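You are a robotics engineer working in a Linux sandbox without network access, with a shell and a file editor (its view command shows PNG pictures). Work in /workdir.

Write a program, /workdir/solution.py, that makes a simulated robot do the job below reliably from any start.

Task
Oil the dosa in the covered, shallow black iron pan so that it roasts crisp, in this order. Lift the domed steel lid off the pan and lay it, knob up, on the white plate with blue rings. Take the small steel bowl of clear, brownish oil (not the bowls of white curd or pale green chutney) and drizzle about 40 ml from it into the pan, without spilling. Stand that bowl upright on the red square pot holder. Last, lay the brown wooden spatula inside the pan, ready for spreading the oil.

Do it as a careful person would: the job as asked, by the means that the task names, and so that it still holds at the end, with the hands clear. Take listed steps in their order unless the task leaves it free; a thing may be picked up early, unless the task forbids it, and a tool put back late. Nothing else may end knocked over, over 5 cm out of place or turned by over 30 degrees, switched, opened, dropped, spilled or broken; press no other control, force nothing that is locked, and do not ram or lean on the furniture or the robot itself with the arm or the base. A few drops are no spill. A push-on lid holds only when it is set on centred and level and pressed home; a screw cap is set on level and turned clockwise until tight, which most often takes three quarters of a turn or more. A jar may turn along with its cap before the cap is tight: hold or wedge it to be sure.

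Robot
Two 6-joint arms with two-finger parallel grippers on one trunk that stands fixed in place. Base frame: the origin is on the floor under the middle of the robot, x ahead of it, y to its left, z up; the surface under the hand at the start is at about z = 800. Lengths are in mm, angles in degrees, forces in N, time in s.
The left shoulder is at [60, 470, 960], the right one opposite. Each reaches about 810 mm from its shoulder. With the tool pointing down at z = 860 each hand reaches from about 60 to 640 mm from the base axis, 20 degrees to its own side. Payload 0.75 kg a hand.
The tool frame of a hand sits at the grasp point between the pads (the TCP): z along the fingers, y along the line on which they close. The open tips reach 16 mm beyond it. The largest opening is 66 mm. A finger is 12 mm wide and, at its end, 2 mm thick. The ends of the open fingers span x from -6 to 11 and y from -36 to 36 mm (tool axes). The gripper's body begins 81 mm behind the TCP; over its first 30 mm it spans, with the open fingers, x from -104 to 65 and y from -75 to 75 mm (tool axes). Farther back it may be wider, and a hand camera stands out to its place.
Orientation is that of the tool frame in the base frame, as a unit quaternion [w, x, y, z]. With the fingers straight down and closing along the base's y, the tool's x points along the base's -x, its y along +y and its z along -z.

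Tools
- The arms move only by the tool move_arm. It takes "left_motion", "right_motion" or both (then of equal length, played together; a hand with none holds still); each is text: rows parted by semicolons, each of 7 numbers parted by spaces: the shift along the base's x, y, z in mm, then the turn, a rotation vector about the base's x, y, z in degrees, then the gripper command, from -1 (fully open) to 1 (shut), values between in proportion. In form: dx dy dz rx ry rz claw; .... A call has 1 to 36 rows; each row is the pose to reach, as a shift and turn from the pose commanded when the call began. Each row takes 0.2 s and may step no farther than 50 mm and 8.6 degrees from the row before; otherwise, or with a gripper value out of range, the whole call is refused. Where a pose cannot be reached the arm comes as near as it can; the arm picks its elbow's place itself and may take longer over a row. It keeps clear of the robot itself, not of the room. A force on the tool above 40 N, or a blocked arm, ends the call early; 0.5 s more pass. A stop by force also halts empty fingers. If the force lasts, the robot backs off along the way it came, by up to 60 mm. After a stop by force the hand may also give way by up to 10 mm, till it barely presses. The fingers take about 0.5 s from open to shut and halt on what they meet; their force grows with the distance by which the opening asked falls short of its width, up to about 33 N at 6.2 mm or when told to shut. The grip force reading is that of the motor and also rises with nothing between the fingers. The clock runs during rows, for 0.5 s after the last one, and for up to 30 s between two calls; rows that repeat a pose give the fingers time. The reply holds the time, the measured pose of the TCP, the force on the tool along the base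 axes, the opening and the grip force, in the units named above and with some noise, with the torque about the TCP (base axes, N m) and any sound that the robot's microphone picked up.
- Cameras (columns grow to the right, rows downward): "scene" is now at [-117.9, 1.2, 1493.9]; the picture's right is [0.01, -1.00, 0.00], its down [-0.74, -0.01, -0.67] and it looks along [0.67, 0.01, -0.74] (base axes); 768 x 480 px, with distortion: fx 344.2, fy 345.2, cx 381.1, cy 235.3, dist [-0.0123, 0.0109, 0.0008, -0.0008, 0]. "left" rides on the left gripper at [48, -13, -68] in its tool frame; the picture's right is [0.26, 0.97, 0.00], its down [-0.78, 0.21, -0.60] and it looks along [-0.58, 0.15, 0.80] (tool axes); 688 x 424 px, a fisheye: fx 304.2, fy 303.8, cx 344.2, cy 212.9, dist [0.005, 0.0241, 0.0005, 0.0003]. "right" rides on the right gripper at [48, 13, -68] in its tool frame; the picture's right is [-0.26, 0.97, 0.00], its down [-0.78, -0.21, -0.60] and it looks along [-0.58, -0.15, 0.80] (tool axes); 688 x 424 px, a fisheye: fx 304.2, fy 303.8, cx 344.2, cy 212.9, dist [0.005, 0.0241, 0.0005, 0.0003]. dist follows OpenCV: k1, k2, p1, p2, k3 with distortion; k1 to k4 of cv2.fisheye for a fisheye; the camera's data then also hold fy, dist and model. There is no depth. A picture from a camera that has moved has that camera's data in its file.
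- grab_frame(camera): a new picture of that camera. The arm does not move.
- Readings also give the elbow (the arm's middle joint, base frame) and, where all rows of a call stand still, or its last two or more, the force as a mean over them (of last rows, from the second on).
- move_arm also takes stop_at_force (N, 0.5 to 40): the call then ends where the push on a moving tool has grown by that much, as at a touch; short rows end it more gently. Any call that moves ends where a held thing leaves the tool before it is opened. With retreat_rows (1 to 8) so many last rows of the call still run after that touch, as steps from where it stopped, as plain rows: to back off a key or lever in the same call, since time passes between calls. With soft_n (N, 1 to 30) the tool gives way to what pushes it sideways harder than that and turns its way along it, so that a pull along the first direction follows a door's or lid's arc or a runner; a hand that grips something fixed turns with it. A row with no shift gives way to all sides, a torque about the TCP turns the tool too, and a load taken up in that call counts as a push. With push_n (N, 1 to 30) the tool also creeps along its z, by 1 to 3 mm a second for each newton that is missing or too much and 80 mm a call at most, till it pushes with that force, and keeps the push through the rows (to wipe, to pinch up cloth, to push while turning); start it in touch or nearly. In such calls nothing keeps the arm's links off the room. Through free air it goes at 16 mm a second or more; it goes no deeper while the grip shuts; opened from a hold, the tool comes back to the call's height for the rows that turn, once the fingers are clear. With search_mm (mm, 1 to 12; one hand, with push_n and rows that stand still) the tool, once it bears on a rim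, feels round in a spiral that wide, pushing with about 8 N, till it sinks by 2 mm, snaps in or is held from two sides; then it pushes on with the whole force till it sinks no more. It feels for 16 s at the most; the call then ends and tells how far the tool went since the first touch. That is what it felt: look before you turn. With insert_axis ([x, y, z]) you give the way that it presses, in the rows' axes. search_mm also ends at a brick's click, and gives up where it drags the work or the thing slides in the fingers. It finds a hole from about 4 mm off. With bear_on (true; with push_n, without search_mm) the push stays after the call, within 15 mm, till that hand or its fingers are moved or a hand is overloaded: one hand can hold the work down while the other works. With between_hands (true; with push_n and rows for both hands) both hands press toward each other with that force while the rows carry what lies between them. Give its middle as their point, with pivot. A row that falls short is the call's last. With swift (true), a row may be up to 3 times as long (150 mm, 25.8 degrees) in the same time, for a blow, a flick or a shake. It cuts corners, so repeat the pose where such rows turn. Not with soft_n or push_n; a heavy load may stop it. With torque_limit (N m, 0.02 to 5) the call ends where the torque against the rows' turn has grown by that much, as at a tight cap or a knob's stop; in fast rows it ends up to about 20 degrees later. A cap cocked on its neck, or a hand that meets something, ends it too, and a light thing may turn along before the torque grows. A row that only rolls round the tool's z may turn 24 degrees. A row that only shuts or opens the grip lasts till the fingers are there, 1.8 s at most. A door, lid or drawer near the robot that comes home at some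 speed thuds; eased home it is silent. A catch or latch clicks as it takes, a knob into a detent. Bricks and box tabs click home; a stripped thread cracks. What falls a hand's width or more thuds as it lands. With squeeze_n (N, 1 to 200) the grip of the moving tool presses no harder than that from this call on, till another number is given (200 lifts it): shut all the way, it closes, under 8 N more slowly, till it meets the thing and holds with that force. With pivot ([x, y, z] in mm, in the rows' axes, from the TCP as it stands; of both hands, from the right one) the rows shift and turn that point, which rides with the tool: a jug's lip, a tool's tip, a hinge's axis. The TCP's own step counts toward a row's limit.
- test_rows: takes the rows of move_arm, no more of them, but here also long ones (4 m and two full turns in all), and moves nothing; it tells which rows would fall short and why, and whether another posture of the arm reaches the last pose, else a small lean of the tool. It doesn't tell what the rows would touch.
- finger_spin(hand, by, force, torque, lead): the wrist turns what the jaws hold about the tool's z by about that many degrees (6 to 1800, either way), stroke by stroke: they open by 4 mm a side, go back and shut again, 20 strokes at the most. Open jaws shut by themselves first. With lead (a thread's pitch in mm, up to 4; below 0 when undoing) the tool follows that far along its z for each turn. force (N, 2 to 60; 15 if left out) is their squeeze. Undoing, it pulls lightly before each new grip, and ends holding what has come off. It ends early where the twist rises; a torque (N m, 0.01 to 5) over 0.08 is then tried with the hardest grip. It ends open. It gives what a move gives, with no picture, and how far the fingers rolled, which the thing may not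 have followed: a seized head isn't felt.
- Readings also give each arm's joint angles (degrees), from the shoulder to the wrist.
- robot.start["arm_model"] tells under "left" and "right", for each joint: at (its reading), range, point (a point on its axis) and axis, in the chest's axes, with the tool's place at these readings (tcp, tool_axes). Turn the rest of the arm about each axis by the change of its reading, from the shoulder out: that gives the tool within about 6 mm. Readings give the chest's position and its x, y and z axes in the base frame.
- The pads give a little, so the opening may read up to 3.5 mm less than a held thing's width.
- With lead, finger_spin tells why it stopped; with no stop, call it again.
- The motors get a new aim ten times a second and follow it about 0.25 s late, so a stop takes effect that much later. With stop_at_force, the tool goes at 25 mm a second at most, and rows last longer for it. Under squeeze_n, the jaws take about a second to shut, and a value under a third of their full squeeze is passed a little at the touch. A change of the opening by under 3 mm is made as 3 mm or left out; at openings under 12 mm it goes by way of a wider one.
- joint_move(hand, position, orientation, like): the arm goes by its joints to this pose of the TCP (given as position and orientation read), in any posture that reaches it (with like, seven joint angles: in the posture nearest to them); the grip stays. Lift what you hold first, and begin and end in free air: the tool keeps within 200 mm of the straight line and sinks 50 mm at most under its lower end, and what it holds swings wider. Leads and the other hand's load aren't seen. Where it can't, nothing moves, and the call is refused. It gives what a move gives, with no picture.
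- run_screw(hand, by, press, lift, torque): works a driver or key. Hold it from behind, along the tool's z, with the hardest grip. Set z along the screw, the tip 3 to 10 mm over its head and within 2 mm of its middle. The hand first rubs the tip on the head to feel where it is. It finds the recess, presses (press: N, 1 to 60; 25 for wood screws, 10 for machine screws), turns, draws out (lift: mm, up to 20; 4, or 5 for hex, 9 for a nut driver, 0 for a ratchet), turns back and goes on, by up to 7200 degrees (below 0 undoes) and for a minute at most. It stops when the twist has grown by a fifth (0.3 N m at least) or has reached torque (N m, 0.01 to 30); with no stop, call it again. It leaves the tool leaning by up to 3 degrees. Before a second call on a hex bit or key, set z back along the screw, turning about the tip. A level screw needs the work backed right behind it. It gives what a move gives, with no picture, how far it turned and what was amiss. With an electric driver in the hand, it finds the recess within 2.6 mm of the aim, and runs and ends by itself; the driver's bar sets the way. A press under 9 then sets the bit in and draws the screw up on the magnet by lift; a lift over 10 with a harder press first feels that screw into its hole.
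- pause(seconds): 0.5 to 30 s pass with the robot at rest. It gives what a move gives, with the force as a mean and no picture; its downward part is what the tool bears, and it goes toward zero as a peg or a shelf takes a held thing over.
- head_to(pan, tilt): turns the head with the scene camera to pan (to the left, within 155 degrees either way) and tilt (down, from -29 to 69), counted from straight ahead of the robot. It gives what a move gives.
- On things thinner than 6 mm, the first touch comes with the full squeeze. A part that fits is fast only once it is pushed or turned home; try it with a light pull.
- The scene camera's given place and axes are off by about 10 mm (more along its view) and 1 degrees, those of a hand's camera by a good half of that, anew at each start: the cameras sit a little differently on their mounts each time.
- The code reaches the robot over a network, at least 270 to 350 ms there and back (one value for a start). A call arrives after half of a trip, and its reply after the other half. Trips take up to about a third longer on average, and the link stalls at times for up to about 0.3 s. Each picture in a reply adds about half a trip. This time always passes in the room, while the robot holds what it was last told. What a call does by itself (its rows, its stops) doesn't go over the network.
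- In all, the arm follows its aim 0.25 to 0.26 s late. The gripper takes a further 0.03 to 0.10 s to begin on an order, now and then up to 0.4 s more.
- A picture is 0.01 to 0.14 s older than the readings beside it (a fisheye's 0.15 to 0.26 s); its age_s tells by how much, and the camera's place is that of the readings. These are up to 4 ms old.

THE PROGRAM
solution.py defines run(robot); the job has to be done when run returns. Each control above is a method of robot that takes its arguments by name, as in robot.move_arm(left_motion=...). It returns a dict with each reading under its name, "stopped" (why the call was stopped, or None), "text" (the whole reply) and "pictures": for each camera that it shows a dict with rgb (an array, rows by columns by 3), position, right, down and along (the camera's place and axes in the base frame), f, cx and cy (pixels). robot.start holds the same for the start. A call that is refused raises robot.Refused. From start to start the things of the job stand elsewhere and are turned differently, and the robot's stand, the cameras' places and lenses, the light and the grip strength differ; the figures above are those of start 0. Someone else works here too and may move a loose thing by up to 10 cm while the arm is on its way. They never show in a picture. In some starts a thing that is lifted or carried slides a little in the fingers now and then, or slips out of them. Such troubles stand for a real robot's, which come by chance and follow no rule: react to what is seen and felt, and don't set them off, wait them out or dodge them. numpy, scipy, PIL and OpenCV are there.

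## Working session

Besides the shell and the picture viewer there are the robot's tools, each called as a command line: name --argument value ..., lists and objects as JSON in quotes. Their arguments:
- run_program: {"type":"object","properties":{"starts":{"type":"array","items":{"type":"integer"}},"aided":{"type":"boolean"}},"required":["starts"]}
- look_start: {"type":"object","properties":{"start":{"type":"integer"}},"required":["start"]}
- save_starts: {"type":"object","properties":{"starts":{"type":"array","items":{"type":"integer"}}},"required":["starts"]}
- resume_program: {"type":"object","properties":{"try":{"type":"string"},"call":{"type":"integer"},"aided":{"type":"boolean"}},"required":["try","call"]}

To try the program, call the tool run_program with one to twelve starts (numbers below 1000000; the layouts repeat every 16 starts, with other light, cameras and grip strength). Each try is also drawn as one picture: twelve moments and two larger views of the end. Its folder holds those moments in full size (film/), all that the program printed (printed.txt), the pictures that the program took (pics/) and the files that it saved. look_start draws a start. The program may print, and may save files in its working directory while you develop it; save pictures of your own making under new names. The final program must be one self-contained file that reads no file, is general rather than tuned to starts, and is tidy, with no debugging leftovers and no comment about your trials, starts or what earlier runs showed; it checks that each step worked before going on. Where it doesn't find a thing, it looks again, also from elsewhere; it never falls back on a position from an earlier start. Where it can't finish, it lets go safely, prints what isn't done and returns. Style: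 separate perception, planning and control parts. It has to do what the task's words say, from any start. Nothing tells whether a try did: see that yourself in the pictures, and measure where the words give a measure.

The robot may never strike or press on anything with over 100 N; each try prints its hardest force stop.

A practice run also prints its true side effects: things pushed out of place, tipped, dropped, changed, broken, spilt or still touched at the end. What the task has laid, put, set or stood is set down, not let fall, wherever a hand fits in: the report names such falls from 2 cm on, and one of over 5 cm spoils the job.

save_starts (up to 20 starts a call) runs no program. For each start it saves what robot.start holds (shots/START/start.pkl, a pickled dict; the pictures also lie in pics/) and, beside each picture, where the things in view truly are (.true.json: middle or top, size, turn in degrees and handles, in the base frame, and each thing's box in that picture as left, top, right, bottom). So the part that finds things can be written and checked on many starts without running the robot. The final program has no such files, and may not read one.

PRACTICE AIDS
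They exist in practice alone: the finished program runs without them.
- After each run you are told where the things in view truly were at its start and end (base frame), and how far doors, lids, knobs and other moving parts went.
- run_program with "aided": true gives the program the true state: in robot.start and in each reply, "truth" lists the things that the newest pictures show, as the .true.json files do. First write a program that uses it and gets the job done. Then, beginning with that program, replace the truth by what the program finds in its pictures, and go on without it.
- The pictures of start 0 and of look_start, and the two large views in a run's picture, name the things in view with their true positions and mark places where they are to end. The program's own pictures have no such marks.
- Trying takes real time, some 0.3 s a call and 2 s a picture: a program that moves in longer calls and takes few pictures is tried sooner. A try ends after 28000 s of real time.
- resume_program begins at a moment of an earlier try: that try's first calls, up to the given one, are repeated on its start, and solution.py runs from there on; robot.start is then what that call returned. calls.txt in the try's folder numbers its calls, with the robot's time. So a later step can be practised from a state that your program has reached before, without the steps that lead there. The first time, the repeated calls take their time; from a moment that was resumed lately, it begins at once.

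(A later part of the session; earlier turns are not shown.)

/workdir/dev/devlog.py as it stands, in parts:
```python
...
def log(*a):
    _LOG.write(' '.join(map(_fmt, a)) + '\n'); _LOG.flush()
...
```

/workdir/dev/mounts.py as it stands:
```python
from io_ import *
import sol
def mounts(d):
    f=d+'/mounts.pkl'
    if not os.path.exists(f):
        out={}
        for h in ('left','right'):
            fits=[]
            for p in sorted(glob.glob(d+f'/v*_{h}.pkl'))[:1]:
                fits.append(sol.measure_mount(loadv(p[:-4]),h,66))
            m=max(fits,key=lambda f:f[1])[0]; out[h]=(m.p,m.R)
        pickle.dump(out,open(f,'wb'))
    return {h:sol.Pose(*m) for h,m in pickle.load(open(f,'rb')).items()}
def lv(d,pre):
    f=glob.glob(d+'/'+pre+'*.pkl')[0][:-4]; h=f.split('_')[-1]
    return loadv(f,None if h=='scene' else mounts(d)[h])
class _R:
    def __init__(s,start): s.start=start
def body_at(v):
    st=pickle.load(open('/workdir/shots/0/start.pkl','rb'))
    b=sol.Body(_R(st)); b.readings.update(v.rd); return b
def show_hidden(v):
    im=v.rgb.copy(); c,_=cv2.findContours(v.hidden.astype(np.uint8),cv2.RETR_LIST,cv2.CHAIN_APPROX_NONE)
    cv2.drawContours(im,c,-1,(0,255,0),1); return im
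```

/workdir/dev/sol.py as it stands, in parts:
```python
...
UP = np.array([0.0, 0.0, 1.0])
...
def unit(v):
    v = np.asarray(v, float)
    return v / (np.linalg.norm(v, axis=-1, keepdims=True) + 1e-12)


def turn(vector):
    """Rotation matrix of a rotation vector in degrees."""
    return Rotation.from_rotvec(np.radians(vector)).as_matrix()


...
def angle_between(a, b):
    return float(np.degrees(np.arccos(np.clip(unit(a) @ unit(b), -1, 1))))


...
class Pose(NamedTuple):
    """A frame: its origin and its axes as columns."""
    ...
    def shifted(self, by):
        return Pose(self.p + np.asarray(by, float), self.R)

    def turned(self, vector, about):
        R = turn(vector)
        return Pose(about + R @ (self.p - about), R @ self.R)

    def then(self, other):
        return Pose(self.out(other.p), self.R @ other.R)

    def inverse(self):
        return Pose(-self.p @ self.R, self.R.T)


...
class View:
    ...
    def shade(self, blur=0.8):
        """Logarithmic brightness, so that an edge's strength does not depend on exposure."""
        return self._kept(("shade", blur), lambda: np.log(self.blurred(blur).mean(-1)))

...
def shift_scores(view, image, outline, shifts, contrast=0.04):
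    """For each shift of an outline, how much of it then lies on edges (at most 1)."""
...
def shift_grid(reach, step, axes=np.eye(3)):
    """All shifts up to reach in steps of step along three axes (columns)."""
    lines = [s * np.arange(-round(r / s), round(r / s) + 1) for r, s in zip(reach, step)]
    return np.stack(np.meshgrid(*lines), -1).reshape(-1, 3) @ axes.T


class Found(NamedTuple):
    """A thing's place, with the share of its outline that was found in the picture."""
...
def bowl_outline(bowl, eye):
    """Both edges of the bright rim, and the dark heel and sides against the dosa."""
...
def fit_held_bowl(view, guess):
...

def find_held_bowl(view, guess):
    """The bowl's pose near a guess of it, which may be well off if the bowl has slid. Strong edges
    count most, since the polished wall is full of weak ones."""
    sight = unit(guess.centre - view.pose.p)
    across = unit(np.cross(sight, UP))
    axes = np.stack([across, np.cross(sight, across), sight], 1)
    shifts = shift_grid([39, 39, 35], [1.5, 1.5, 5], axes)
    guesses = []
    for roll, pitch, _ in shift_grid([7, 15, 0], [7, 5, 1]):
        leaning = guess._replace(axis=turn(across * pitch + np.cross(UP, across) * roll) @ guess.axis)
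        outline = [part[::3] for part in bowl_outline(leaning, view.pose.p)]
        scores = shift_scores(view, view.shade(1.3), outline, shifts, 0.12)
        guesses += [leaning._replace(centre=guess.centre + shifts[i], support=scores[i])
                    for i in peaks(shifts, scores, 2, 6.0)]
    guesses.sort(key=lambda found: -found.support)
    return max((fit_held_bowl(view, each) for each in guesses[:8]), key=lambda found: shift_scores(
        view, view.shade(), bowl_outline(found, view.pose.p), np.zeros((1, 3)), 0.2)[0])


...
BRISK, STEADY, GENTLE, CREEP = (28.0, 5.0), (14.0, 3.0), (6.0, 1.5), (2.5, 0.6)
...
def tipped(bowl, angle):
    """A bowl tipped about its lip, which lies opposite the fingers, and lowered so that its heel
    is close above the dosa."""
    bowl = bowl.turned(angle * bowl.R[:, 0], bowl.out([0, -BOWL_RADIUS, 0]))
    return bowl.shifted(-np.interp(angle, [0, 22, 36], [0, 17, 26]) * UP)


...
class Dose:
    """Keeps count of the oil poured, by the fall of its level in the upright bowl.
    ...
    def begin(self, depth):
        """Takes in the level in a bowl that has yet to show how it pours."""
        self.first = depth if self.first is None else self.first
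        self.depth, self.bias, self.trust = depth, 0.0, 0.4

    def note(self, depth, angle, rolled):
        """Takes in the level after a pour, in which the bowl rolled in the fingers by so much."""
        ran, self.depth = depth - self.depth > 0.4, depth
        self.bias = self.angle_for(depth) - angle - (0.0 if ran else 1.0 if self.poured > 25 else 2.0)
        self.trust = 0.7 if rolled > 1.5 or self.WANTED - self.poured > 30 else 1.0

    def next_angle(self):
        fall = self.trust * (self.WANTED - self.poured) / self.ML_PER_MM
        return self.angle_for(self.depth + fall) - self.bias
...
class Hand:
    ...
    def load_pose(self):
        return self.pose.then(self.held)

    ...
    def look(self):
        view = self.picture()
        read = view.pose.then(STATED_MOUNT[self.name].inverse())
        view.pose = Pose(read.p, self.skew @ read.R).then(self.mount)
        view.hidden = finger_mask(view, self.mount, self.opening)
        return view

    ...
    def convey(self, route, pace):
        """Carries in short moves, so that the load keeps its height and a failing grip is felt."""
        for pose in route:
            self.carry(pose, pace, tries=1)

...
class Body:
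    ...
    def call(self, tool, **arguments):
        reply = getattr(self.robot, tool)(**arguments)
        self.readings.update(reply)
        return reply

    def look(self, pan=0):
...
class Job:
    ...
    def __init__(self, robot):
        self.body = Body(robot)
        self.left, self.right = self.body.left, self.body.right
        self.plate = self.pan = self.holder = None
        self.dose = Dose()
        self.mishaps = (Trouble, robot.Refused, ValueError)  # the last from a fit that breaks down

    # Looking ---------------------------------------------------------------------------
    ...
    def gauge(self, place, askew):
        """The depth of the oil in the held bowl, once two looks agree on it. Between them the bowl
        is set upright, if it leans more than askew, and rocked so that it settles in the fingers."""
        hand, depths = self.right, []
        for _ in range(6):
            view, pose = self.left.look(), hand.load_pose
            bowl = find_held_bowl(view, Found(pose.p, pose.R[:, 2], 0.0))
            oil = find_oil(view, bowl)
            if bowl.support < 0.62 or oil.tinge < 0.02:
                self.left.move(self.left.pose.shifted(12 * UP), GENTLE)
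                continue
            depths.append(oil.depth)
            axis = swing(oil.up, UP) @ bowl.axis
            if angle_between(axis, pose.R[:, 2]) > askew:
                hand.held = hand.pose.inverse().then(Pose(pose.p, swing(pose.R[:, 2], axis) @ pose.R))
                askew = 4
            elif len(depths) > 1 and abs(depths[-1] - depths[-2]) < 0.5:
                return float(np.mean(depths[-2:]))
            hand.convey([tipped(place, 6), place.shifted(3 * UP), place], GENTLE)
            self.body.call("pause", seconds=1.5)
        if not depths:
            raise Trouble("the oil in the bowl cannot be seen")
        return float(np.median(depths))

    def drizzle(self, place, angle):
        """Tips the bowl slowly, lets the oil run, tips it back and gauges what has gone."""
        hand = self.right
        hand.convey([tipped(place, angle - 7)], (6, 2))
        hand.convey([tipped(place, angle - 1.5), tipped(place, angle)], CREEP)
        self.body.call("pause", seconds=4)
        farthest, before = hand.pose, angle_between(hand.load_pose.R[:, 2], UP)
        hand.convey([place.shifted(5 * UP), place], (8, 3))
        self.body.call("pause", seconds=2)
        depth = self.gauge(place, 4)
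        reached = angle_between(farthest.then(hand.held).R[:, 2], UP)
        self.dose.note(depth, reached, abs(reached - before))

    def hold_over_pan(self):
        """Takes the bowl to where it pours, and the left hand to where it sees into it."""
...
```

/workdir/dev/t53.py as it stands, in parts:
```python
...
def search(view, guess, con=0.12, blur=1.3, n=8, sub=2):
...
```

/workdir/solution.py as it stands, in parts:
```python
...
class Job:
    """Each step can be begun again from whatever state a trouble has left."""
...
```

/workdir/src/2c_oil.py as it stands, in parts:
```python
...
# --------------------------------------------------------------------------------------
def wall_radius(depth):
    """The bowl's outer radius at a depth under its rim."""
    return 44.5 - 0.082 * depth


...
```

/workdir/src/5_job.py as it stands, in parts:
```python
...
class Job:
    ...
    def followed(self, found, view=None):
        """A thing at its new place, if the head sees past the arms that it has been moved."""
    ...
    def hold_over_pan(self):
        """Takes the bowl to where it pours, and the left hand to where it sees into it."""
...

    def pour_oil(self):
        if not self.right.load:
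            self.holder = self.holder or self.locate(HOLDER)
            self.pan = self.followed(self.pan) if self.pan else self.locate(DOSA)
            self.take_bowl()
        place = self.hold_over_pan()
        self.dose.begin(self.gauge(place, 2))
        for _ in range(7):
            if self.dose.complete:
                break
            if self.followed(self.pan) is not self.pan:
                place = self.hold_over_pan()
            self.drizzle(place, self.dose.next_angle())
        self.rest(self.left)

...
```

```bash
cd /workdir && cp -r src dev/src_final_a && python3 - <<'E'
import sys; sys.path.insert(0,'dev'); from sub import sub
sub('2c_oil.py','''def find_held_bowl(view, guess):
    """The bowl's pose near a guess of it, which may be well off if the bowl has slid. Strong edges
    count most, since the polished wall is full of weak ones."""
    sight = unit(guess.centre - view.pose.p)''','''def find_held_bowl(view, pose, reach):
    """The bowl within reach of a pose, from which it may have turned if it has slid. Strong edges
    count extra, since the polished wall is full of weak ones."""
    def merit(found):
        outline = bowl_outline(found, view.pose.p)
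        return found.support + shift_scores(view, view.shade(), outline, np.zeros((1, 3)), 0.2)[0]

    guess = Found(pose.p, pose.R[:, 2], 0.0)
    sight = unit(guess.centre - view.pose.p)''')
sub('2c_oil.py','shift_grid([39, 39, 35], [1.5, 1.5, 5], axes)','shift_grid([reach] * 3, [1.5, 1.5, 5], axes)')
sub('2c_oil.py','''    return max((fit_held_bowl(view, each) for each in guesses[:8]), key=lambda found: shift_scores(
        view, view.shade(), bowl_outline(found, view.pose.p), np.zeros((1, 3)), 0.2)[0])
''','''    return max((fit_held_bowl(view, each) for each in guesses[:8]), key=merit)
''')
sub('5_job.py','''        self.dose = Dose()
''','''        self.dose = Dose()
        self.gauged = None  # the bowl's pose in the right tool's frame, as the left camera saw it
''')
sub('5_job.py','bowl = find_held_bowl(view, Found(pose.p, pose.R[:, 2], 0.0))','bowl = find_held_bowl(view, pose, 39)')
sub('5_job.py','if bowl.support < 0.62 or','if bowl.support < 0.54 or')
sub('5_job.py','''            depths.append(oil.depth)
''','''            depths.append(oil.depth)
            self.gauged = hand.pose.inverse().then(bowl.pose)
''')
sub('5_job.py','''    def drizzle(self, place, angle):
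        """Tips the bowl slowly, lets the oil run, tips it back and gauges what has gone."""
        hand = self.right
        hand.convey([tipped(place, angle - 7)], (6, 2))
        hand.convey([tipped(place, angle - 1.5), tipped(place, angle)], CREEP)
        self.body.call("pause", seconds=4)
        farthest, before = hand.pose, angle_between(hand.load_pose.R[:, 2], UP)
        hand.convey([place.shifted(5 * UP), place], (8, 3))
        self.body.call("pause", seconds=2)
        depth = self.gauge(place, 4)
        reached = angle_between(farthest.then(hand.held).R[:, 2], UP)
        self.dose.note(depth, reached, abs(reached - before))
        log("POUR asked", angle, "reached", before, reached, "poured", self.dose.poured, "bias", self.dose.bias)  #DEV
''','''    def bowl_has_slid(self):
        """Whether the bowl has turned in the fingers since it was gauged."""
        pose = self.right.pose.then(self.gauged)
        bowl = find_held_bowl(self.left.look(), pose, 12)
        log("slid?", bowl, bowl.centre - pose.p, angle_between(bowl.axis, pose.R[:, 2]))  #DEV
        return bowl.support > 0.54 and angle_between(bowl.axis, pose.R[:, 2]) > 5.5

    def level_and_gauge(self, place):
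        self.right.convey([place.shifted(5 * UP), place], (8, 3))
        self.body.call("pause", seconds=2)
        return self.gauge(place, 4)

    def drizzle(self, place, angle):
        """Tips the bowl slowly, lets the oil run, tips it back and gauges what has gone. A bowl that
        slides on the way would give too much, so it is gauged anew before the oil reaches its lip."""
        hand = self.right
        hand.convey([tipped(place, angle - 7)], (6, 2))
        if self.bowl_has_slid():
            self.dose.begin(self.level_and_gauge(place))
            angle = self.dose.next_angle()
            if self.dose.complete:
                return
            hand.convey([tipped(place, angle - 7)], (6, 2))
        hand.convey([tipped(place, angle - 1.5), tipped(place, angle)], CREEP)
        self.body.call("pause", seconds=4)
        farthest, before = hand.pose, angle_between(hand.load_pose.R[:, 2], UP)
        depth = self.level_and_gauge(place)
        reached = angle_between(farthest.then(hand.held).R[:, 2], UP)
        self.dose.note(depth, reached, abs(reached - before))
        log("POUR asked", angle, "reached", before, reached, "poured", self.dose.poured, "bias", self.dose.bias)  #DEV
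''')
E
dev/build.sh dev >/dev/null; cp dev/final_a.py solution.py; cat > dev/t97.py <<'E'
from mounts import *
import re,time,sys,ast
from sol import *
from multiprocessing import Pool
def tool(v):
    w,x,y,z=v.rd['right_orientation']; return Pose(np.array(v.rd['right_position']),Rotation.from_quat([x,y,z,w]).as_matrix())
def one(d):
    out=[d]
    L=open(d+'/log.txt').read().split('\n')
    for i,l in enumerate(L):
        if not l.startswith('TIP'): continue
        tag=l.split()[1]; p,ax,sk=[np.array(ast.literal_eval(x)) for x in re.findall(r'\[.*?\]',l)]
        if tag=='full': continue
        n=int(re.search(r'#(\d+) pic left',[x for x in L[i:i+4] if 'pic left' in x][0]).group(1))
        v=lv(d,'v%03d'%n); m=mounts(d)['left']; v.pose=Pose(v.tool.p,turn(sk)@v.tool.R).then(m); T=tool(v)
        if tag=='up':
            f=find_held_bowl(v,Found(p,unit(ax),0.0).pose,39); gauged=T.inverse().then(f.pose); continue
        s=f'{n}'
        for by in (0,-10,10,-14,14):
            pose=T.then(gauged).turned(by*T.R[:,1],T.p).shifted(-3*(by!=0)*T.R[:,2])
            t=time.process_time(); b=find_held_bowl(v,pose,12); t=time.process_time()-t
            s+=' | %d: sup %.2f ang %.1f d %.0f'%(by,b.support,angle_between(b.axis,pose.R[:,2]),np.linalg.norm(b.centre-pose.p))
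        out.append(s+' %.1fs'%t)
    return '\n'.join(out)
with Pool(2) as p:
    for o in p.imap(one,sorted(glob.glob('runs/033_*'))): print(o)
E
PYTHONPATH=dev:$PYTHONPATH OMP_NUM_THREADS=1 python3 dev/t97.py
```

```text
runs/033_start2001
97 | 0: sup 0.77 ang 1.2 d 8 | -10: sup 0.77 ang 9.9 d 11 | 10: sup 0.77 ang 10.0 d 8 | -14: sup 0.77 ang 13.8 d 11 | 14: sup 0.77 ang 14.0 d 7 1.1s
118 | 0: sup 0.75 ang 1.2 d 10 | -10: sup 0.75 ang 10.2 d 13 | 10: sup 0.75 ang 9.7 d 10 | -14: sup 0.75 ang 14.1 d 14 | 14: sup 0.75 ang 13.7 d 9 1.0s
runs/033_start2005
86 | 0: sup 0.74 ang 1.6 d 3 | -10: sup 0.74 ang 11.2 d 6 | 10: sup 0.73 ang 8.8 d 3 | -14: sup 0.72 ang 15.2 d 6 | 14: sup 0.72 ang 12.8 d 3 1.1s
107 | 0: sup 0.72 ang 1.7 d 2 | -10: sup 0.72 ang 11.5 d 3 | 10: sup 0.72 ang 8.5 d 1 | -14: sup 0.73 ang 15.3 d 4 | 14: sup 0.72 ang 12.4 d 1 1.0s
runs/033_start2009
89 | 0: sup 0.79 ang 1.2 d 2 | -10: sup 0.78 ang 9.3 d 5 | 10: sup 0.78 ang 10.5 d 4 | -14: sup 0.78 ang 13.2 d 5 | 14: sup 0.79 ang 14.4 d 4 1.1s
110 | 0: sup 0.74 ang 1.1 d 3 | -10: sup 0.73 ang 9.1 d 3 | 10: sup 0.73 ang 10.7 d 4 | -14: sup 0.73 ang 13.5 d 3 | 14: sup 0.73 ang 14.6 d 5 1.0s
```

```bash
cd /workdir && python3 - <<'E'
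import sys; sys.path.insert(0,'dev'); from sub import sub
sub('5_job.py','find_held_bowl(self.left.look(), pose, 12)','find_held_bowl(self.left.look(), pose, 15)')
sub('5_job.py','''        """Tips the bowl slowly, lets the oil run, tips it back and gauges what has gone. A bowl that
        slides on the way would give too much, so it is gauged anew before the oil reaches its lip."""
        hand = self.right
        hand.convey([tipped(place, angle - 7)], (6, 2))
        if self.bowl_has_slid():
            self.dose.begin(self.level_and_gauge(place))
            angle = self.dose.next_angle()
            if self.dose.complete:
                return
            hand.convey([tipped(place, angle - 7)], (6, 2))
''','''        """Tips the bowl slowly the last of the way, lets the oil run and gauges what has gone."""
        hand = self.right
''')
sub('5_job.py','''    def pour_oil(self):
        if not self.right.load:''','''    def pour_oil(self):
        """Pours in helpings. A bowl that slides as it is tipped would give too much, so it is
        looked at before the oil reaches its lip."""
        if not self.right.load:''')
sub('5_job.py','''        for _ in range(7):
            if self.dose.complete:
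                break
            if self.followed(self.pan) is not self.pan:
                place = self.hold_over_pan()
            self.drizzle(place, self.dose.next_angle())
''','''        slid = False
        for _ in range(8):
            if self.dose.complete:
                break
            if self.followed(self.pan) is not self.pan:
                place = self.hold_over_pan()
            angle = self.dose.next_angle()
            self.right.convey([tipped(place, angle - 7)], (6, 2))
            slid = not slid and self.bowl_has_slid()
            if slid:
                print("The bowl has slid in the fingers; gauging it anew.")
                self.dose.begin(self.level_and_gauge(place))
            else:
                self.drizzle(place, angle)
''')
sub('5_job.py','bowl.support < 0.54 or','bowl.support < HELD_BOWL_SUPPORT or')
sub('5_job.py','return bowl.support > 0.54 and','return bowl.support >= HELD_BOWL_SUPPORT and')
sub('2c_oil.py','''def wall_radius(depth):''','''HELD_BOWL_SUPPORT = 0.54  # the least share of its outline that has to be found


def wall_radius(depth):''')
E
cat src/2b_things.py src/3a_arm.py
```

```text
# --------------------------------------------------------------------------------------
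# Perception: the things of the job
# --------------------------------------------------------------------------------------
COUNTER = 800.0
WORKTOP = (at_height([500, -40], COUNTER), (380, 680))  # the middle and reach of a full search
COUNTER_POINTS = shift_grid([180, 560, 0], [20, 20, 1]) + [400, 0, COUNTER]
PLATE_RADIUS = 130.0
LID_RADIUS, LID_HEIGHT = 116.0, 824.0
KNOB_RADIUS, KNOB_RISE = 16.8, 56.5
BOWL_RADIUS, BOWL_DEPTH = 47.5, 61.0
HOLDER_THICKNESS = 12.0
PAN_RIM = 826.0


def resampled(corners, count, density=(1, 1)):
    """Points on a closed polygon in the plane z = 0, spread with a density along x and along y."""
    corners = np.vstack([corners, corners[:1]])
    run = np.r_[0, np.cumsum(np.linalg.norm(np.diff(corners, axis=0) * density, axis=1))]
    at = np.linspace(0, run[-1], count, endpoint=False)
    return np.stack([np.interp(at, run, corners[:, 0]), np.interp(at, run, corners[:, 1]), 0 * at], 1)


def circle(radius, z=0.0, count=96):
    return ring([0, 0, z], radius, count=count)[0]


def rounded_square(half, corner):
    points = circle(corner)
    return resampled((points + np.sign(points + 1e-6) * (half - corner))[:, :2], 96)


def mirrored(side):
    side = np.array(side, float)
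    return resampled(np.vstack([side * [1, -1], side[::-1]]), 120, (1, 4))


class Thing(NamedTuple):
    """How a thing looks: its outline (anticlockwise) at its height, the turn after which that
    repeats, the image in which it is lighter than its ground, and a test of its colours.
    bulk encloses the whole thing."""
    name: str
    outline: np.ndarray
    height: float
    image: Callable
    looks_right: Callable
    contrast: float
    least_support: float = 0.5
    period: float = 0.0
    rounding: float = 0.0
    bulk: np.ndarray = None

    def known(self):
        """The thing close to where it is known to be: its outline then is enough."""
        return self._replace(looks_right=lambda view, pose: True, least_support=0.6)

    def edges(self, pose, eye=None):
        """The outline's points, tangents and inward directions, as it shows to an eye."""
        tangents = unit(np.gradient(self.outline, axis=0)) @ pose.R.T
        points, inward = pose.out(self.outline), np.cross(pose.R[:, 2], tangents)
        if eye is not None:
            grazed = unit(np.cross(tangents, eye - points))
            points = points + self.rounding * (inward + grazed)
        return points, tangents, inward


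def step_across(view, image, pose, inner, outer):
    return view.typical(image, pose.out(inner)) - view.typical(image, pose.out(outer))


def is_ringed_plate(view, pose):
    blueness = view.tint(BLUE, RED, 0.5)
    rings = max(step_across(view, blueness, pose, circle(r), circle(128 if r < 120 else 90))
                for r in range(98, 126, 2))
    return (step_across(view, view.shade(), pose, circle(114), circle(142)) > 0.8 and rings > 0.0
            and not has_knob(view, pose))


def has_knob(view, pose):
    return step_across(view, view.shade(), pose, circle(6, KNOB_RISE), circle(70, 25)) < -0.45


def crowns_dome(view, pose):
    """A dark knob with bright steel all round it."""
    dome, shade = pose.out(np.vstack([circle(50, -26), circle(70, -32)])), view.shade()
    return view.typical(shade, dome, 0.05) - view.typical(shade, pose.out(circle(7))) > 0.3


def is_red(view, pose):
    return step_across(view, view.tint(RED, GREEN), pose, circle(52), circle(100)) > 0.45


def is_wooden(view, pose, least=0.08):
    """Browner along the handle than on either side of it."""
    handle, image = np.linspace([-75, 0, 0], [75, 0, 0], 30), brownness(view)
    return all(least < step_across(view, image, pose, handle, handle + [0, aside, 0]) < 0.6
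               for aside in (-24, 24))


def is_polished(view, pose):
    """A bowl whose far rim glints, and whose outer wall mirrors the dark counter."""
    shade, heading = view.shade(), heading_of(view.pose.p - pose.p)
    near, far = arc(heading - 45, heading + 45), arc(heading + 130, heading + 230)
    return (max(step_across(view, shade, pose, r * far, 66 * far) for r in range(39, 54, 2)) > 0.55
            and step_across(view, shade, pose, circle(28), 43 * near - 28 * UP) > 0.35)


def holds_oil(view, pose):
    """Yellow-brown where the bowl's floor shows, yellower there than the far wall and the
    outside, and darker than curd or chutney would be."""
    nearer = unit(view.pose.p - pose.p) * [1, 1, 0]
    floor, far_wall, outside = (pose.p + circle(radius) + nearer * distance
                                for radius, distance in ((15, 28), (5, -46), (6, 80)))
    yellowness, shade = view.tint(RED, BLUE), view.shade()
    plain = max(view.typical(yellowness, far_wall), view.typical(yellowness, outside))
    return (view.typical(yellowness, floor, 0.7) - plain > 0.06 and is_polished(view, pose)
            and abs(view.typical(view.tint(RED, GREEN), floor) - 0.1) < 0.25
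            and view.typical(shade, pose.out(circle(30))) - view.typical(shade, COUNTER_POINTS) < 0.8)


def is_dosa(view, pose):
    return (step_across(view, view.tint(RED, BLUE), pose, circle(70), circle(110, 10)) > 0.2
            and step_across(view, view.tint(RED, GREEN), pose, circle(70), circle(110, 10)) < 0.45
            and step_across(view, view.shade(), pose, circle(70), circle(110, 10)) > 0.5)


def redness(view):
    """How much redder than the counter, up to the dull red of the pot holder's piping."""
    red, green = view.blurred(0.8)[..., RED], view.blurred(0.8)[..., GREEN]
    excess = red - green - view.typical(red - green, COUNTER_POINTS)
    return np.clip(excess / view.typical(green, COUNTER_POINTS), 0, 0.6)


def warmth(view):
    """How much redder than grey, which holds even where the counter and the wood glare."""
    red, rest = view.blurred(0.8)[..., RED], view.blurred(0.8)[..., GREEN:].mean(-1)
    return np.clip((red - rest) / view.typical(rest, COUNTER_POINTS), -1, 0.6)


def brownness(view):
    """Reddish but not yellowish: wood stands out from the oiled dosa as well as from the pan."""
    return view.tint(RED, GREEN) - 0.22 * view.tint(GREEN, BLUE)


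def darkness(view):
    return -view.shade()


def glints(view):
    """Thin bright lines, such as a steel rim, in the colour that the pot holder lacks."""
    return cv2.morphologyEx(np.log(view.blurred(0.6)[..., GREEN]), cv2.MORPH_TOPHAT, np.ones((5, 5)))


def whiteness(view):
    """Brightness without thin dark lines, such as the plate's rings."""
    return cv2.morphologyEx(view.shade(), cv2.MORPH_CLOSE,
                            cv2.getStructuringElement(cv2.MORPH_ELLIPSE, (7, 7)))


PLATE = Thing("plate", circle(PLATE_RADIUS), 823, whiteness, is_ringed_plate, 0.12, 0.6)
LID = Thing("lid", circle(LID_RADIUS), LID_HEIGHT, View.shade, has_knob, 0.08, 0.6)
KNOB = Thing("lid's knob", circle(KNOB_RADIUS, count=48), LID_HEIGHT + KNOB_RISE, darkness,
             crowns_dome, 0.1, rounding=4.0,
             bulk=np.vstack([circle(LID_RADIUS + 3, -KNOB_RISE), circle(75, -25), circle(20, 3)]))
BOWL = Thing("oil bowl", circle(BOWL_RADIUS), COUNTER + BOWL_DEPTH, View.shade, holds_oil, 0.05, 0.4,
             bulk=np.vstack([circle(BOWL_RADIUS + 4), circle(44, -BOWL_DEPTH)]))
DOSA = Thing("pan with the dosa", circle(94), 806, View.shade, is_dosa, 0.12, 0.3)
HOLDER = Thing("pot holder", rounded_square(75, 38), 807, redness, is_red, 0.08, 0.7, period=90,
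               rounding=4.0)
SPATULA = Thing("spatula",
                mirrored([(-113, 5), (-50, 6.5), (53, 7.5), (78, 16.5), (108, 19), (113, 15)]),
                807, warmth, is_wooden, 0.03, 0.65, period=360, rounding=5.0,
                bulk=box((-118, 118), (-22, 22), (-8, 8)))
STANDING_BOWL = BOWL.known()._replace(outline=circle(48.5), height=BOWL.height + HOLDER_THICKNESS,
                                      image=glints)
LAID_SPATULA = SPATULA._replace(height=820, image=brownness, contrast=0.02, least_support=0.55,
                                looks_right=partial(is_wooden, least=0.03))
# Across the pan's rim the spatula's blade may be turned any way, so only its handle tells.
HANDLE = LAID_SPATULA._replace(outline=np.roll(SPATULA.outline, 60, 0)[32:-31], rounding=6.0,
                               least_support=0.45)
# What the head sees of them past the right hand.
HELD_BOWL = STANDING_BOWL._replace(outline=48.5 * arc(-20, 116, 2))
HELD_SPATULA = LAID_SPATULA.known()._replace(least_support=0.45)


def likely_places(view, image, thing, near, reach, yaw):
    """Places and turns at which a thing's outline matches the picture, seen from above."""
    step = 2.0
    half = int(np.abs(thing.outline).max() * 1.3 / step) + 2
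    xs, ys = (np.arange(-r - half * step, r + half * step, step) for r in reach)
    places = np.stack(np.meshgrid(xs, ys, 0.0, indexing="ij"), -1)[:, :, 0] + near
    pixels = view.project(places)
    seen = cv2.erode(view.shows(pixels).astype(np.float32), np.ones((3, 3)))
    slopes = np.gradient(cv2.GaussianBlur(view.sample(image, pixels), (0, 0), 1.2))
    size = np.hypot(*slopes) + 1e-6
    layers = [slope * seen * np.tanh(size / (0.6 * thing.contrast)) / size for slope in slopes] + [seen]
    yaws = np.arange(0, max(thing.period, 1), 6.0) if yaw is None else yaw + np.arange(-24, 25, 4.0)
    scores = []
    for each in yaws:
        points, _, inward = thing.edges(Pose(np.zeros(3), turn([0, 0, each])))
        cells = tuple(np.round(points[:, :2] / step).astype(int).T + half)
        sums = []
        for layer, weight in zip(layers, (inward[:, 0], inward[:, 1], 1.0)):
            kernel = np.zeros((2 * half + 1,) * 2, np.float32)
            np.add.at(kernel, cells, weight)
            sums.append(cv2.filter2D(layer, -1, kernel)[half:-half, half:-half])
        scores.append((sums[0] + sums[1]) / np.maximum(sums[2], 0.45 * len(points)))
    best = np.max(scores, 0)
    tops = (best > 0.15) & (best >= cv2.dilate(best, np.ones((3, 3))))
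    places, best = places[half:-half, half:-half][tops], best[tops]
    turns = yaws[np.argmax(scores, 0)[tops]]
    return [Found(places[i], UP, best[i], turns[i]) for i in peaks(places, best, 400, 12.0)]


def fit_thing(view, image, thing, guess, reaches, tilt=2.0):
    """Fits a thing's outline. A hand's view tells its distance and tilt as well; from the head,
    its distance is better taken from the height at which it lies."""
    sight = unit(guess.centre - view.pose.p)
    spread = np.array([30, 30, 10, tilt, tilt, 5] if view.fisheye else [30, 30, 12, 0.3, 0.3, 5])

    def placed(x):
        return Found(guess.centre + [x[0], x[1], 0] + x[2] * sight, turn([x[3], x[4], 0]) @ guess.axis,
                     0.0, guess.yaw + x[5] * (thing.period > 0), thing)

    x, support = fit_outline(view, image, lambda x: thing.edges(placed(x).pose, view.pose.p),
                             np.zeros(6), spread, reaches, thing.contrast)
    return placed(x * [1, 1, view.fisheye, 1, 1, 1])._replace(support=support, beyond=x[2])


def follow_up(view, thing, guess, reach, tilt=3.0):
    """The best fit of a thing near a guess in a hand's view; reach is across and along the sight."""
    sight = unit(guess.centre - view.pose.p)
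    across = unit(np.cross(sight, guess.axis + [0.01, 0.0, 0.0]))
    distance = np.linalg.norm(guess.centre - view.pose.p)
    step = max(2.2 * distance / view.focal[0], reach[0] / 24)
    steps = [step, step, step * distance / np.abs(thing.outline).max()]
    shifts = shift_grid([reach[0], *reach], steps, np.stack([across, np.cross(sight, across), sight], 1))
    image = thing.image(view)
    coarse = cv2.GaussianBlur(image, (0, 0), 1.0)
    guesses = []
    for lean in (-tilt, 0, tilt):
        leaning = guess._replace(axis=turn(across * lean) @ guess.axis)
        outline = [part[::2] for part in thing.edges(leaning.pose, view.pose.p)]
        scores = shift_scores(view, coarse, outline, shifts, thing.contrast)
        guesses += [leaning._replace(centre=guess.centre + shifts[i], support=scores[i])
                    for i in peaks(shifts, scores, 3, 3 * step)]
    guesses.sort(key=lambda found: -found.support)
    return max((fit_thing(view, image, thing, each, (5, 3.5, 2.5, 1.5), tilt) for each in guesses[:5]),
               key=lambda found: found.support)


def find(view, thing, near=WORKTOP[0], reach=WORKTOP[1], yaw=None):
    """The best place within reach of a point at which the picture shows a thing, or None."""
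    image = thing.image(view)
    places = likely_places(view, image, thing, at_height(near, thing.height), reach, yaw)
    alike = (place for place in places if thing.looks_right(view, place.pose))
    reaches = (10, 6, 4, 2.5, 1.5) if view.fisheye else (5, 3, 2, 1.5)
    fits = [fit_thing(view, image, thing, place, reaches) for place in islice(alike, 6)]
    for found in sorted(fits, key=lambda fit: -fit.support):
        if found.support >= thing.least_support and thing.looks_right(view, found.pose):
            return found
    return None


def nearer_than_stated(view):
    """How far the head's camera sits ahead of its stated place, by the sizes of lid and plate.
    Their bright edges make them look a little larger than they are."""
    ahead = 0.0
    for _ in range(2):
        moved = view.seen_from(view.pose.shifted(ahead * view.pose.R[:, 2]))
        errors = [found.beyond + 10 for found in (find(moved, LID), find(moved, PLATE)) if found]
        ahead -= np.mean(errors) if errors else 0.0
    return float(ahead)


# --------------------------------------------------------------------------------------
# Planning: the arm and its paths
# --------------------------------------------------------------------------------------
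MAX_ROWS = 36
EMPTY_OPENING = 1.5
WAIST, SHOULDER, ELBOW = range(3)
# Paces: mean mm and degrees for each row.
BRISK, STEADY, GENTLE, CREEP = (28.0, 5.0), (14.0, 3.0), (6.0, 1.5), (2.5, 0.6)


class Arm:
    """The three joints that carry the wrist: waist, shoulder and elbow."""

    def __init__(self, start, name):
        model = start["arm_model"][name]
        shoulder, elbow, wrist = (np.array(model["point"][i], float) for i in (1, 3, 5))
        self.shoulder = shoulder + start["chest position"]
        self.upper = np.linalg.norm(elbow - shoulder)
        self.fore = np.linalg.norm(wrist - elbow)
        self.hand = np.linalg.norm(model["tcp"] - wrist)

    def to_wrist(self, pose):
        return pose.out([0, 0, -self.hand]) - self.shoulder

    def spare(self, pose):
        """How much farther the wrist could stretch."""
        return self.upper + self.fore - np.linalg.norm(self.to_wrist(pose))

    def give(self, pose):
        """How far the soft joints let the hand be pushed up by a few newtons."""
        return float(np.interp(np.linalg.norm(self.to_wrist(pose)[:2]), [200, 450], [1.3, 3.5]))

    def bearing(self, point):
        return heading_of(point - self.shoulder)

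    def angles(self, pose):
        """Heading, the upper arm's dip and the elbow's bend."""
        wrist = self.to_wrist(pose)
        a, b = self.upper, self.fore
        d = min(np.linalg.norm(wrist), a + b - 1e-3)
        dip = -np.arcsin(wrist[2] / np.linalg.norm(wrist)) - np.arccos((a*a + d*d - b*b) / (2*a*d))
        bend = np.arccos((d*d - a*a - b*b) / (2*a*b))
        return np.r_[heading_of(wrist), np.degrees([dip, bend])]

    def lead(self, pose, slack):
        """How far each joint's aim must lie ahead of it: friction and, at the shoulder, sag."""
        reach = np.linalg.norm(self.to_wrist(pose)[:2])
        play = np.array([0.15, np.interp(reach, [250, 600], [0.65, 1.1]), 0.25])
        return play * slack - [0, np.interp(reach, [250, 600], [0.0, 0.7]), 0]

    def nudged(self, pose, by):
        """The pose after the three joints have turned a little."""
        heading, dip, _ = self.angles(pose)
        axis = toward(heading + 90)
        elbow = self.shoulder + turn(axis * dip) @ toward(heading) * self.upper
        pose = pose.turned(axis * by[2], elbow).turned(axis * by[1], self.shoulder)
        return pose.turned(UP * by[0], self.shoulder)

    def stroke(self, pose, joint, rise):
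        """The pose after the shoulder or the elbow has raised the wrist, which keeps its y."""
        wrist = self.to_wrist(pose)
        way = self.to_wrist(self.nudged(pose, 0.1 * np.eye(3)[joint])) - wrist
        return pose.shifted(np.array([way[:2] @ wrist[:2] / wrist[0], 0, way[2]]) * rise / way[2])


def straight_path(start, goal, pace, pivot=(0, 0, 0)):
    """Poses that carry a point of the tool along a straight line, easing in and out."""
    a, b = start.out(pivot), goal.out(pivot)
    spin = turn_vector(goal.R @ start.R.T)
    count = int(max(np.linalg.norm(b - a) / pace[0], np.linalg.norm(spin) / pace[1])) + 1
    path = []
    for t in np.arange(1, count + 1) / count:
        share = t - 0.6 * np.sin(2 * np.pi * t) / (2 * np.pi)
        R = turn(spin * share) @ start.R
        path.append(Pose(a + share * (b - a) - R @ np.asarray(pivot, float), R))
    return path
```

```bash
cd /workdir && cat > dev/e26.py <<'E'
# practice experiment: the slide branch is forced once
WATCH = ['steel oil bowl']
_real, _n = Job.bowl_has_slid, [0]
def _slid(self):
    _n[0] += 1
    return _real(self) or _n[0] == 2
Job.bowl_has_slid = _slid
E
dev/build.sh dev/e26.py; tail -c 600 dev/build.sh; grep -n "e26\|forced once" solution.py
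```

```text
#!/bin/bash
# build.sh final | dev | <experiment file>
cd /workdir
case $1 in
 final) cat src/[1-5]*.py | grep -v '#DEV$' > solution.py;;
 dev) cat src/[1-5]*.py dev/devlog.py > solution.py;;
 *) cat src/[1-5]*.py $1 dev/devlog.py > solution.py;;
esac
cat src/[1-5]*.py | grep -v '#DEV$' > dev/sol.py
python3 -m py_compile solution.py dev/sol.py
1745:# practice experiment: the slide branch is forced once
```

run_program --starts '[2001,2000]' --aided true

```text
start 2001: the program ran to its end; ended at 546 s after 247 calls; force stops 0; side effects: none; picture: runs/034_start2001/film.png
truly, at the start (base frame, mm): steel pan lid middle [400.0, -50.0, 852.0], turned -90.0 degrees; dinner plate middle [380.0, 270.0, 812.0], turned -90.0 degrees; steel oil bowl middle [688.0, -216.0, 831.0], turned -90.0 degrees; iron dosa pan middle [400.0, -50.0, 813.0], turned -90.0 degrees; pot holder middle [411.0, -423.0, 806.0], turned -96.0 degrees; wooden spatula middle [234.0, -386.0, 807.0], turned 90.0 degrees; oil spoon middle [565.0, -250.0, 807.0], turned 82.0 degrees; lid middle [722.0, -313.0, 940.0], turned -72.0 degrees; right burner knob middle [588.0, -24.0, 881.0], turned to 0.0 degrees (shut 0.0, open 170.0); oil jar middle [722.0, -313.0, 874.0], turned -72.0 degrees; black pepper jar middle [780.0, -445.0, 1045.0], turned 180.0 degrees; lid middle [765.0, -445.0, 957.0], turned 180.0 degrees; middle burner knob middle [588.0, 207.0, 881.0], turned to 0.0 degrees (shut 0.0, open 170.0); turmeric jar middle [765.0, -445.0, 923.0], turned 180.0 degrees; spice rack middle [778.0, -443.0, 951.0], turned -90.0 degrees; lid middle [786.0, -362.0, 913.0], turned -90.0 degrees
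truly, at the end (base frame, mm): steel pan lid middle [383.0, 268.0, 851.0], turned -93.0 degrees; dinner plate middle [380.0, 276.0, 812.0], turned -95.0 degrees; steel oil bowl middle [405.0, -406.0, 841.0], turned -94.0 degrees; iron dosa pan middle [400.0, -50.0, 813.0], turned -90.0 degrees; pot holder middle [412.0, -423.0, 806.0], turned -96.0 degrees; wooden spatula middle [401.0, -50.0, 822.0], turned 52.0 degrees; iron turner middle [260.0, 441.0, 804.0], turned -90.0 degrees; left burner knob middle [588.0, 433.0, 881.0], turned to 0.0 degrees (shut 0.0, open 170.0); lid middle [690.0, -445.0, 1079.0], turned 180.0 degrees; paprika jar middle [690.0, -445.0, 1045.0], turned 180.0 degrees; lid middle [685.0, -445.0, 957.0], turned 180.0 degrees; cinnamon jar middle [685.0, -445.0, 923.0], turned 180.0 degrees; dish cloth middle [303.0, -753.0, 801.0], its own corners [[224.0, -668.0, 801.0], [219.0, -827.0, 801.0], [378.0, -834.0, 801.0], [383.0, -675.0, 801.0]], 100% lying open
truly, parts that move: right burner knob turns from 0 (shut) to 170 (open) degrees: 0 at the start, 0 to 0 on the way, 0 at the end; middle burner knob turns from 0 (shut) to 170 (open) degrees: 0 at the start, 0 to 0 on the way, 0 at the end; left burner knob turns from 0 (shut) to 170 (open) degrees: 0 at the start, 0 to 0 on the way, 0 at the end; top right drawers drawer slides from 0 (shut) to 475 (open) mm: 0 at the start, 0 to 0 on the way, 0 at the end
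The bowl has slid in the fingers; gauging it anew.
Trouble: the spatula slipped out of the fingers.
Done, with about 37 ml of oil in the pan.

start 2000: the program ran to its end; ended at 630 s after 271 calls; force stops 5, the hardest at 40 N; side effects: spilled 21 ml or g; something was spilt; picture: runs/034_start2000/film.png
truly, at the start (base frame, mm): steel pan lid middle [450.0, 50.0, 852.0], turned -90.0 degrees; dinner plate middle [430.0, 370.0, 812.0], turned -90.0 degrees; steel oil bowl middle [738.0, -116.0, 831.0], turned -90.0 degrees; iron dosa pan middle [450.0, 50.0, 813.0], turned -90.0 degrees; pot holder middle [478.0, -285.0, 806.0], turned 89.0 degrees; wooden spatula middle [303.0, -297.0, 807.0], turned -121.0 degrees; oil spoon middle [615.0, -150.0, 807.0], turned 82.0 degrees; lid middle [771.0, -213.0, 940.0], turned -72.0 degrees; right burner knob middle [638.0, 75.0, 881.0], turned to 0.0 degrees (shut 0.0, open 170.0); oil jar middle [771.0, -213.0, 874.0], turned -72.0 degrees
truly, at the end (base frame, mm): steel pan lid middle [435.0, 372.0, 851.0], turned -90.0 degrees; dinner plate middle [427.0, 371.0, 812.0], turned -91.0 degrees; steel oil bowl middle [495.0, -113.0, 844.0], turned -36.0 degrees; iron dosa pan middle [450.0, 50.0, 813.0], turned -90.0 degrees; pot holder middle [478.0, -285.0, 806.0], turned 89.0 degrees; wooden spatula middle [303.0, -297.0, 807.0], turned -121.0 degrees; iron turner middle [310.0, 541.0, 804.0], turned -90.0 degrees; dish cloth middle [353.0, -653.0, 801.0], its own corners [[274.0, -568.0, 801.0], [269.0, -727.0, 801.0], [428.0, -735.0, 801.0], [433.0, -575.0, 801.0]], 100% lying open; left burner knob middle [638.0, 533.0, 881.0], turned to 0.0 degrees (shut 0.0, open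 170.0); middle burner knob middle [638.0, 307.0, 881.0], turned to 0.0 degrees (shut 0.0, open 170.0)
truly, parts that move: right burner knob turns from 0 (shut) to 170 (open) degrees: 0 at the start, 0 to 0 on the way, 0 at the end; left burner knob turns from 0 (shut) to 170 (open) degrees: 0 at the start, 0 to 0 on the way, 0 at the end; middle burner knob turns from 0 (shut) to 170 (open) degrees: 0 at the start, 0 to 0 on the way, 0 at the end; left pot cupboard door turns from 0 (shut) to 108 (open) degrees: 0 at the start, 0 to 0 on the way, 0 at the end
The bowl has slid in the fingers; gauging it anew.
The bowl has slid in the fingers; gauging it anew.
Trouble: the oil bowl is slipping.
Trouble: the oil bowl is not where it was seen.
Trouble: the oil bowl is not where it was seen.
Trouble: the oil bowl is not where it was seen.
Trouble: the oil bowl is not where it was seen.
Trouble: the fingers missed the oil bowl.
Not done: stand the bowl on the pot holder; lay the spatula in the pan
```

```bash
cd /workdir && cp dev/final_a.py solution.py; grep -nE "gauge|POUR|slid\?|TROUBLE|MOVED|homing|sighted|followed|in hand" runs/034_start2000/log.txt | cut -c1-200 | tail -60
```

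```text
50:followed plate <[442.4 365.1 823. ] tilt [-0.4  0.1] sup 1.00 yaw 0>
60:sighted oil bowl <[ 736.1 -127.8  863.6] tilt [-1.9  2.1] sup 0.98 yaw 0>
65:homing oil bowl <[ 726.7 -102.7  855. ] tilt [ 2. -1.] sup 0.96 yaw 0>
68:homing oil bowl <[ 726.1 -100.7  854.3] tilt [ 2.  -1.3] sup 0.96 yaw 0>
71:homing oil bowl <[ 730.  -102.   855.9] tilt [0.1 0.1] sup 0.85 yaw 0>
75:MOVED 55 steel oil bowl [738.0, -116.0, 831.0] [732.0, -117.0, 832.0] -90.0 -101.0
127:sighted oil bowl <[ 692.2 -114.5  864.2] tilt [-2.2  1.4] sup 0.96 yaw 0>
131:homing oil bowl <[683.4 -97.4 856.2] tilt [ 1.8 -0.7] sup 0.95 yaw 0>
134:homing oil bowl <[683.4 -96.5 856.2] tilt [ 1.8 -0.8] sup 0.94 yaw 0>
137:homing oil bowl <[686.6 -97.2 857.5] tilt [-0.1  0. ] sup 0.88 yaw 0>
141:MOVED 98 steel oil bowl [693.0, -107.0, 831.0] [686.0, -109.0, 832.0] -87.0 -97.0
182:in hand None [432.   91.9 889. ] [-33.7  18.3  -5.1]
183:followed pan with the dosa <[464.9  43.6 806. ] tilt [ 0. -0.] sup 1.00 yaw 0>
188:gauge <[436.4  82.9 890.6] tilt [ 0.1 -1.7] sup 0.86 yaw 0> off [ 4.2 -7.7  0.9] read [0.  0.1] depth 21.16 [ 1.9 -0.4] 0.05
198:gauge <[436.1  84.8 889.1] tilt [ 1.8 -0.9] sup 0.86 yaw 0> off [ 3.7 -6.9  1.2] read [-0.1 -0.1] depth 21.27 [ 2.1 -0.4] 0.05
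200:followed pan with the dosa <[464.6  44.  806. ] tilt [ 0. -0.] sup 0.98 yaw 0>
204:slid? <[442.4  85.1 889.2] tilt [ 19.8 -11.9] sup 0.78 yaw 0> [2.1 2.  8.4] 1.58
216:gauge <[437.9  85.2 896. ] tilt [-0.6 -3.7] sup 0.87 yaw 0> off [ 4.1 -5.6  0.7] read [-0.5 -0.4] depth 24.26 [ 1.9 -0.4] 0.05
225:gauge <[435.7  85.6 886.9] tilt [-0.1 -2.7] sup 0.84 yaw 0> off [ 4.  -5.1  1.5] read [-0.1  0.6] depth 24.59 [ 2.2 -0.5] 0.05
226:POUR asked 29.98 reached 30.12 30.12 poured 18.45 bias 0.29
228:followed pan with the dosa <[464.2  44.4 806. ] tilt [ 0. -0.] sup 0.96 yaw 0>
232:slid? <[444.5  84.2 890. ] tilt [ 21.9 -16.2] sup 0.73 yaw 0> [2.2 1.5 9.3] 0.71
239:gauge <[437.6  85.7 892.6] tilt [ 0.  -3.6] sup 0.84 yaw 0> off [ 3.9 -5.5  1.8] read [ 0.1 -0.3] depth 24.46 [ 1.9 -0.4] 0.05
247:gauge <[436.2  85.1 890.2] tilt [-0.1 -3.1] sup 0.88 yaw 0> off [ 4.  -4.9  2.2] read [-0.2  0.2] depth 24.79 [ 2.1 -0.5] 0.05
250:followed pan with the dosa <[464.6  44.  806. ] tilt [ 0. -0.] sup 1.00 yaw 0>
264:gauge <[437.2  86.7 892.7] tilt [-0.4 -3.7] sup 0.84 yaw 0> off [ 4.1 -5.4  1.5] read [-0.3 -0.2] depth 26.41 [ 1.8 -0.4] 0.04
272:gauge <[435.8  83.5 884.6] tilt [ 0.2 -3.2] sup 0.83 yaw 0> off [ 4.  -5.6  2. ] read [0.1 0.1] depth 26.38 [ 2.  -0.4] 0.04
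273:POUR asked 32.05 reached 32.16 32.16 poured 29.77 bias 0.23
276:followed pan with the dosa <[464.8  43.8 806. ] tilt [ 0. -0.] sup 1.00 yaw 0>
280:slid? <[443.   82.3 889.1] tilt [ 19.6 -21.7] sup 0.72 yaw 0> [0.6 0.3 4.1] 6.12
287:gauge <[435.9  85.4 891.8] tilt [-1.6 -7.4] sup 0.81 yaw 0> off [ 4.  -6.1  0.8] read [ 0.1 -0.3] depth 26.48 [ 2.2 -0.5] 0.05
296:gauge <[434.1  86.1 886.1] tilt [ 2.5 -0.4] sup 0.81 yaw 0> off [ 1.9 -4.2  1.3] read [0.1 0.2] depth 26.37 [ 1.9 -0.4] 0.04
298:followed pan with the dosa <[464.8  43.4 806. ] tilt [ 0. -0.] sup 0.84 yaw 0>
312:gauge <[433.6  87.1 887.9] tilt [ 2.  -0.5] sup 0.82 yaw 0> off [ 2.  -3.9  1.5] read [-0.2  0.2] depth 27.99 [ 1.9 -0.4] 0.04
321:gauge <[434.7  86.7 890.3] tilt [ 2.1 -0.7] sup 0.82 yaw 0> off [ 1.8 -4.2  1.2] read [-0.3  0.1] depth 27.83 [ 2.  -0.4] 0.04
322:POUR asked 33.11 reached 33.02 33.02 poured 38.5 bias 0.84
325:followed pot holder None
336:TROUBLE the oil bowl is slipping
350:followed pot holder <[ 510.9 -293.9  807. ] tilt [-0.   0.1] sup 0.99 yaw -1>
353:sighted oil bowl <[ 485.  -107.1  882.6] tilt [-4.3  0.4] sup 0.70 yaw 0>
357:homing oil bowl <[466.9 -88.5 863.4] tilt [1.7 1.7] sup 0.62 yaw 0>
358:TROUBLE the oil bowl is not where it was seen
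361:followed pot holder <[ 510.9 -293.9  807. ] tilt [-0.   0.1] sup 0.99 yaw -1>
366:sighted oil bowl <[ 461.7 -105.8  883.6] tilt [1.4 2. ] sup 0.86 yaw 0>
370:homing oil bowl <[460.9 -94.2 870.3] tilt [0.8 0.8] sup 0.63 yaw 0>
371:TROUBLE the oil bowl is not where it was seen
374:followed pot holder <[ 510.9 -293.9  807. ] tilt [-0.   0.1] sup 0.99 yaw -1>
379:sighted oil bowl <[476.8 -99.8 879.9] tilt [-1.9 -1.6] sup 0.72 yaw 0>
383:homing oil bowl <[467.8 -87.1 861.4] tilt [2.1 0.7] sup 0.65 yaw 0>
384:TROUBLE the oil bowl is not where it was seen
387:followed pot holder <[ 510.9 -293.9  807. ] tilt [-0.   0.1] sup 0.99 yaw -1>
392:sighted oil bowl <[ 461.  -104.9  883.1] tilt [1.8 1.7] sup 0.84 yaw 0>
396:homing oil bowl <[463.9 -91.6 867.3] tilt [ 0.3 -0.1] sup 0.62 yaw 0>
397:TROUBLE the oil bowl is not where it was seen
400:followed pot holder <[ 510.9 -293.9  807. ] tilt [-0.   0.1] sup 0.99 yaw -1>
405:sighted oil bowl <[ 465.7 -101.9  889. ] tilt [ 0.1 -0.1] sup 0.86 yaw 0>
409:homing oil bowl <[460.4 -94.2 870.8] tilt [0.8 1. ] sup 0.65 yaw 0>
412:homing oil bowl <[465.5 -92.  867.2] tilt [0.3 0.4] sup 0.73 yaw 0>
415:homing oil bowl <[472.9 -93.8 870.4] tilt [0.9 0.6] sup 0.64 yaw 0>
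424:TROUBLE the fingers missed the oil bowl
```

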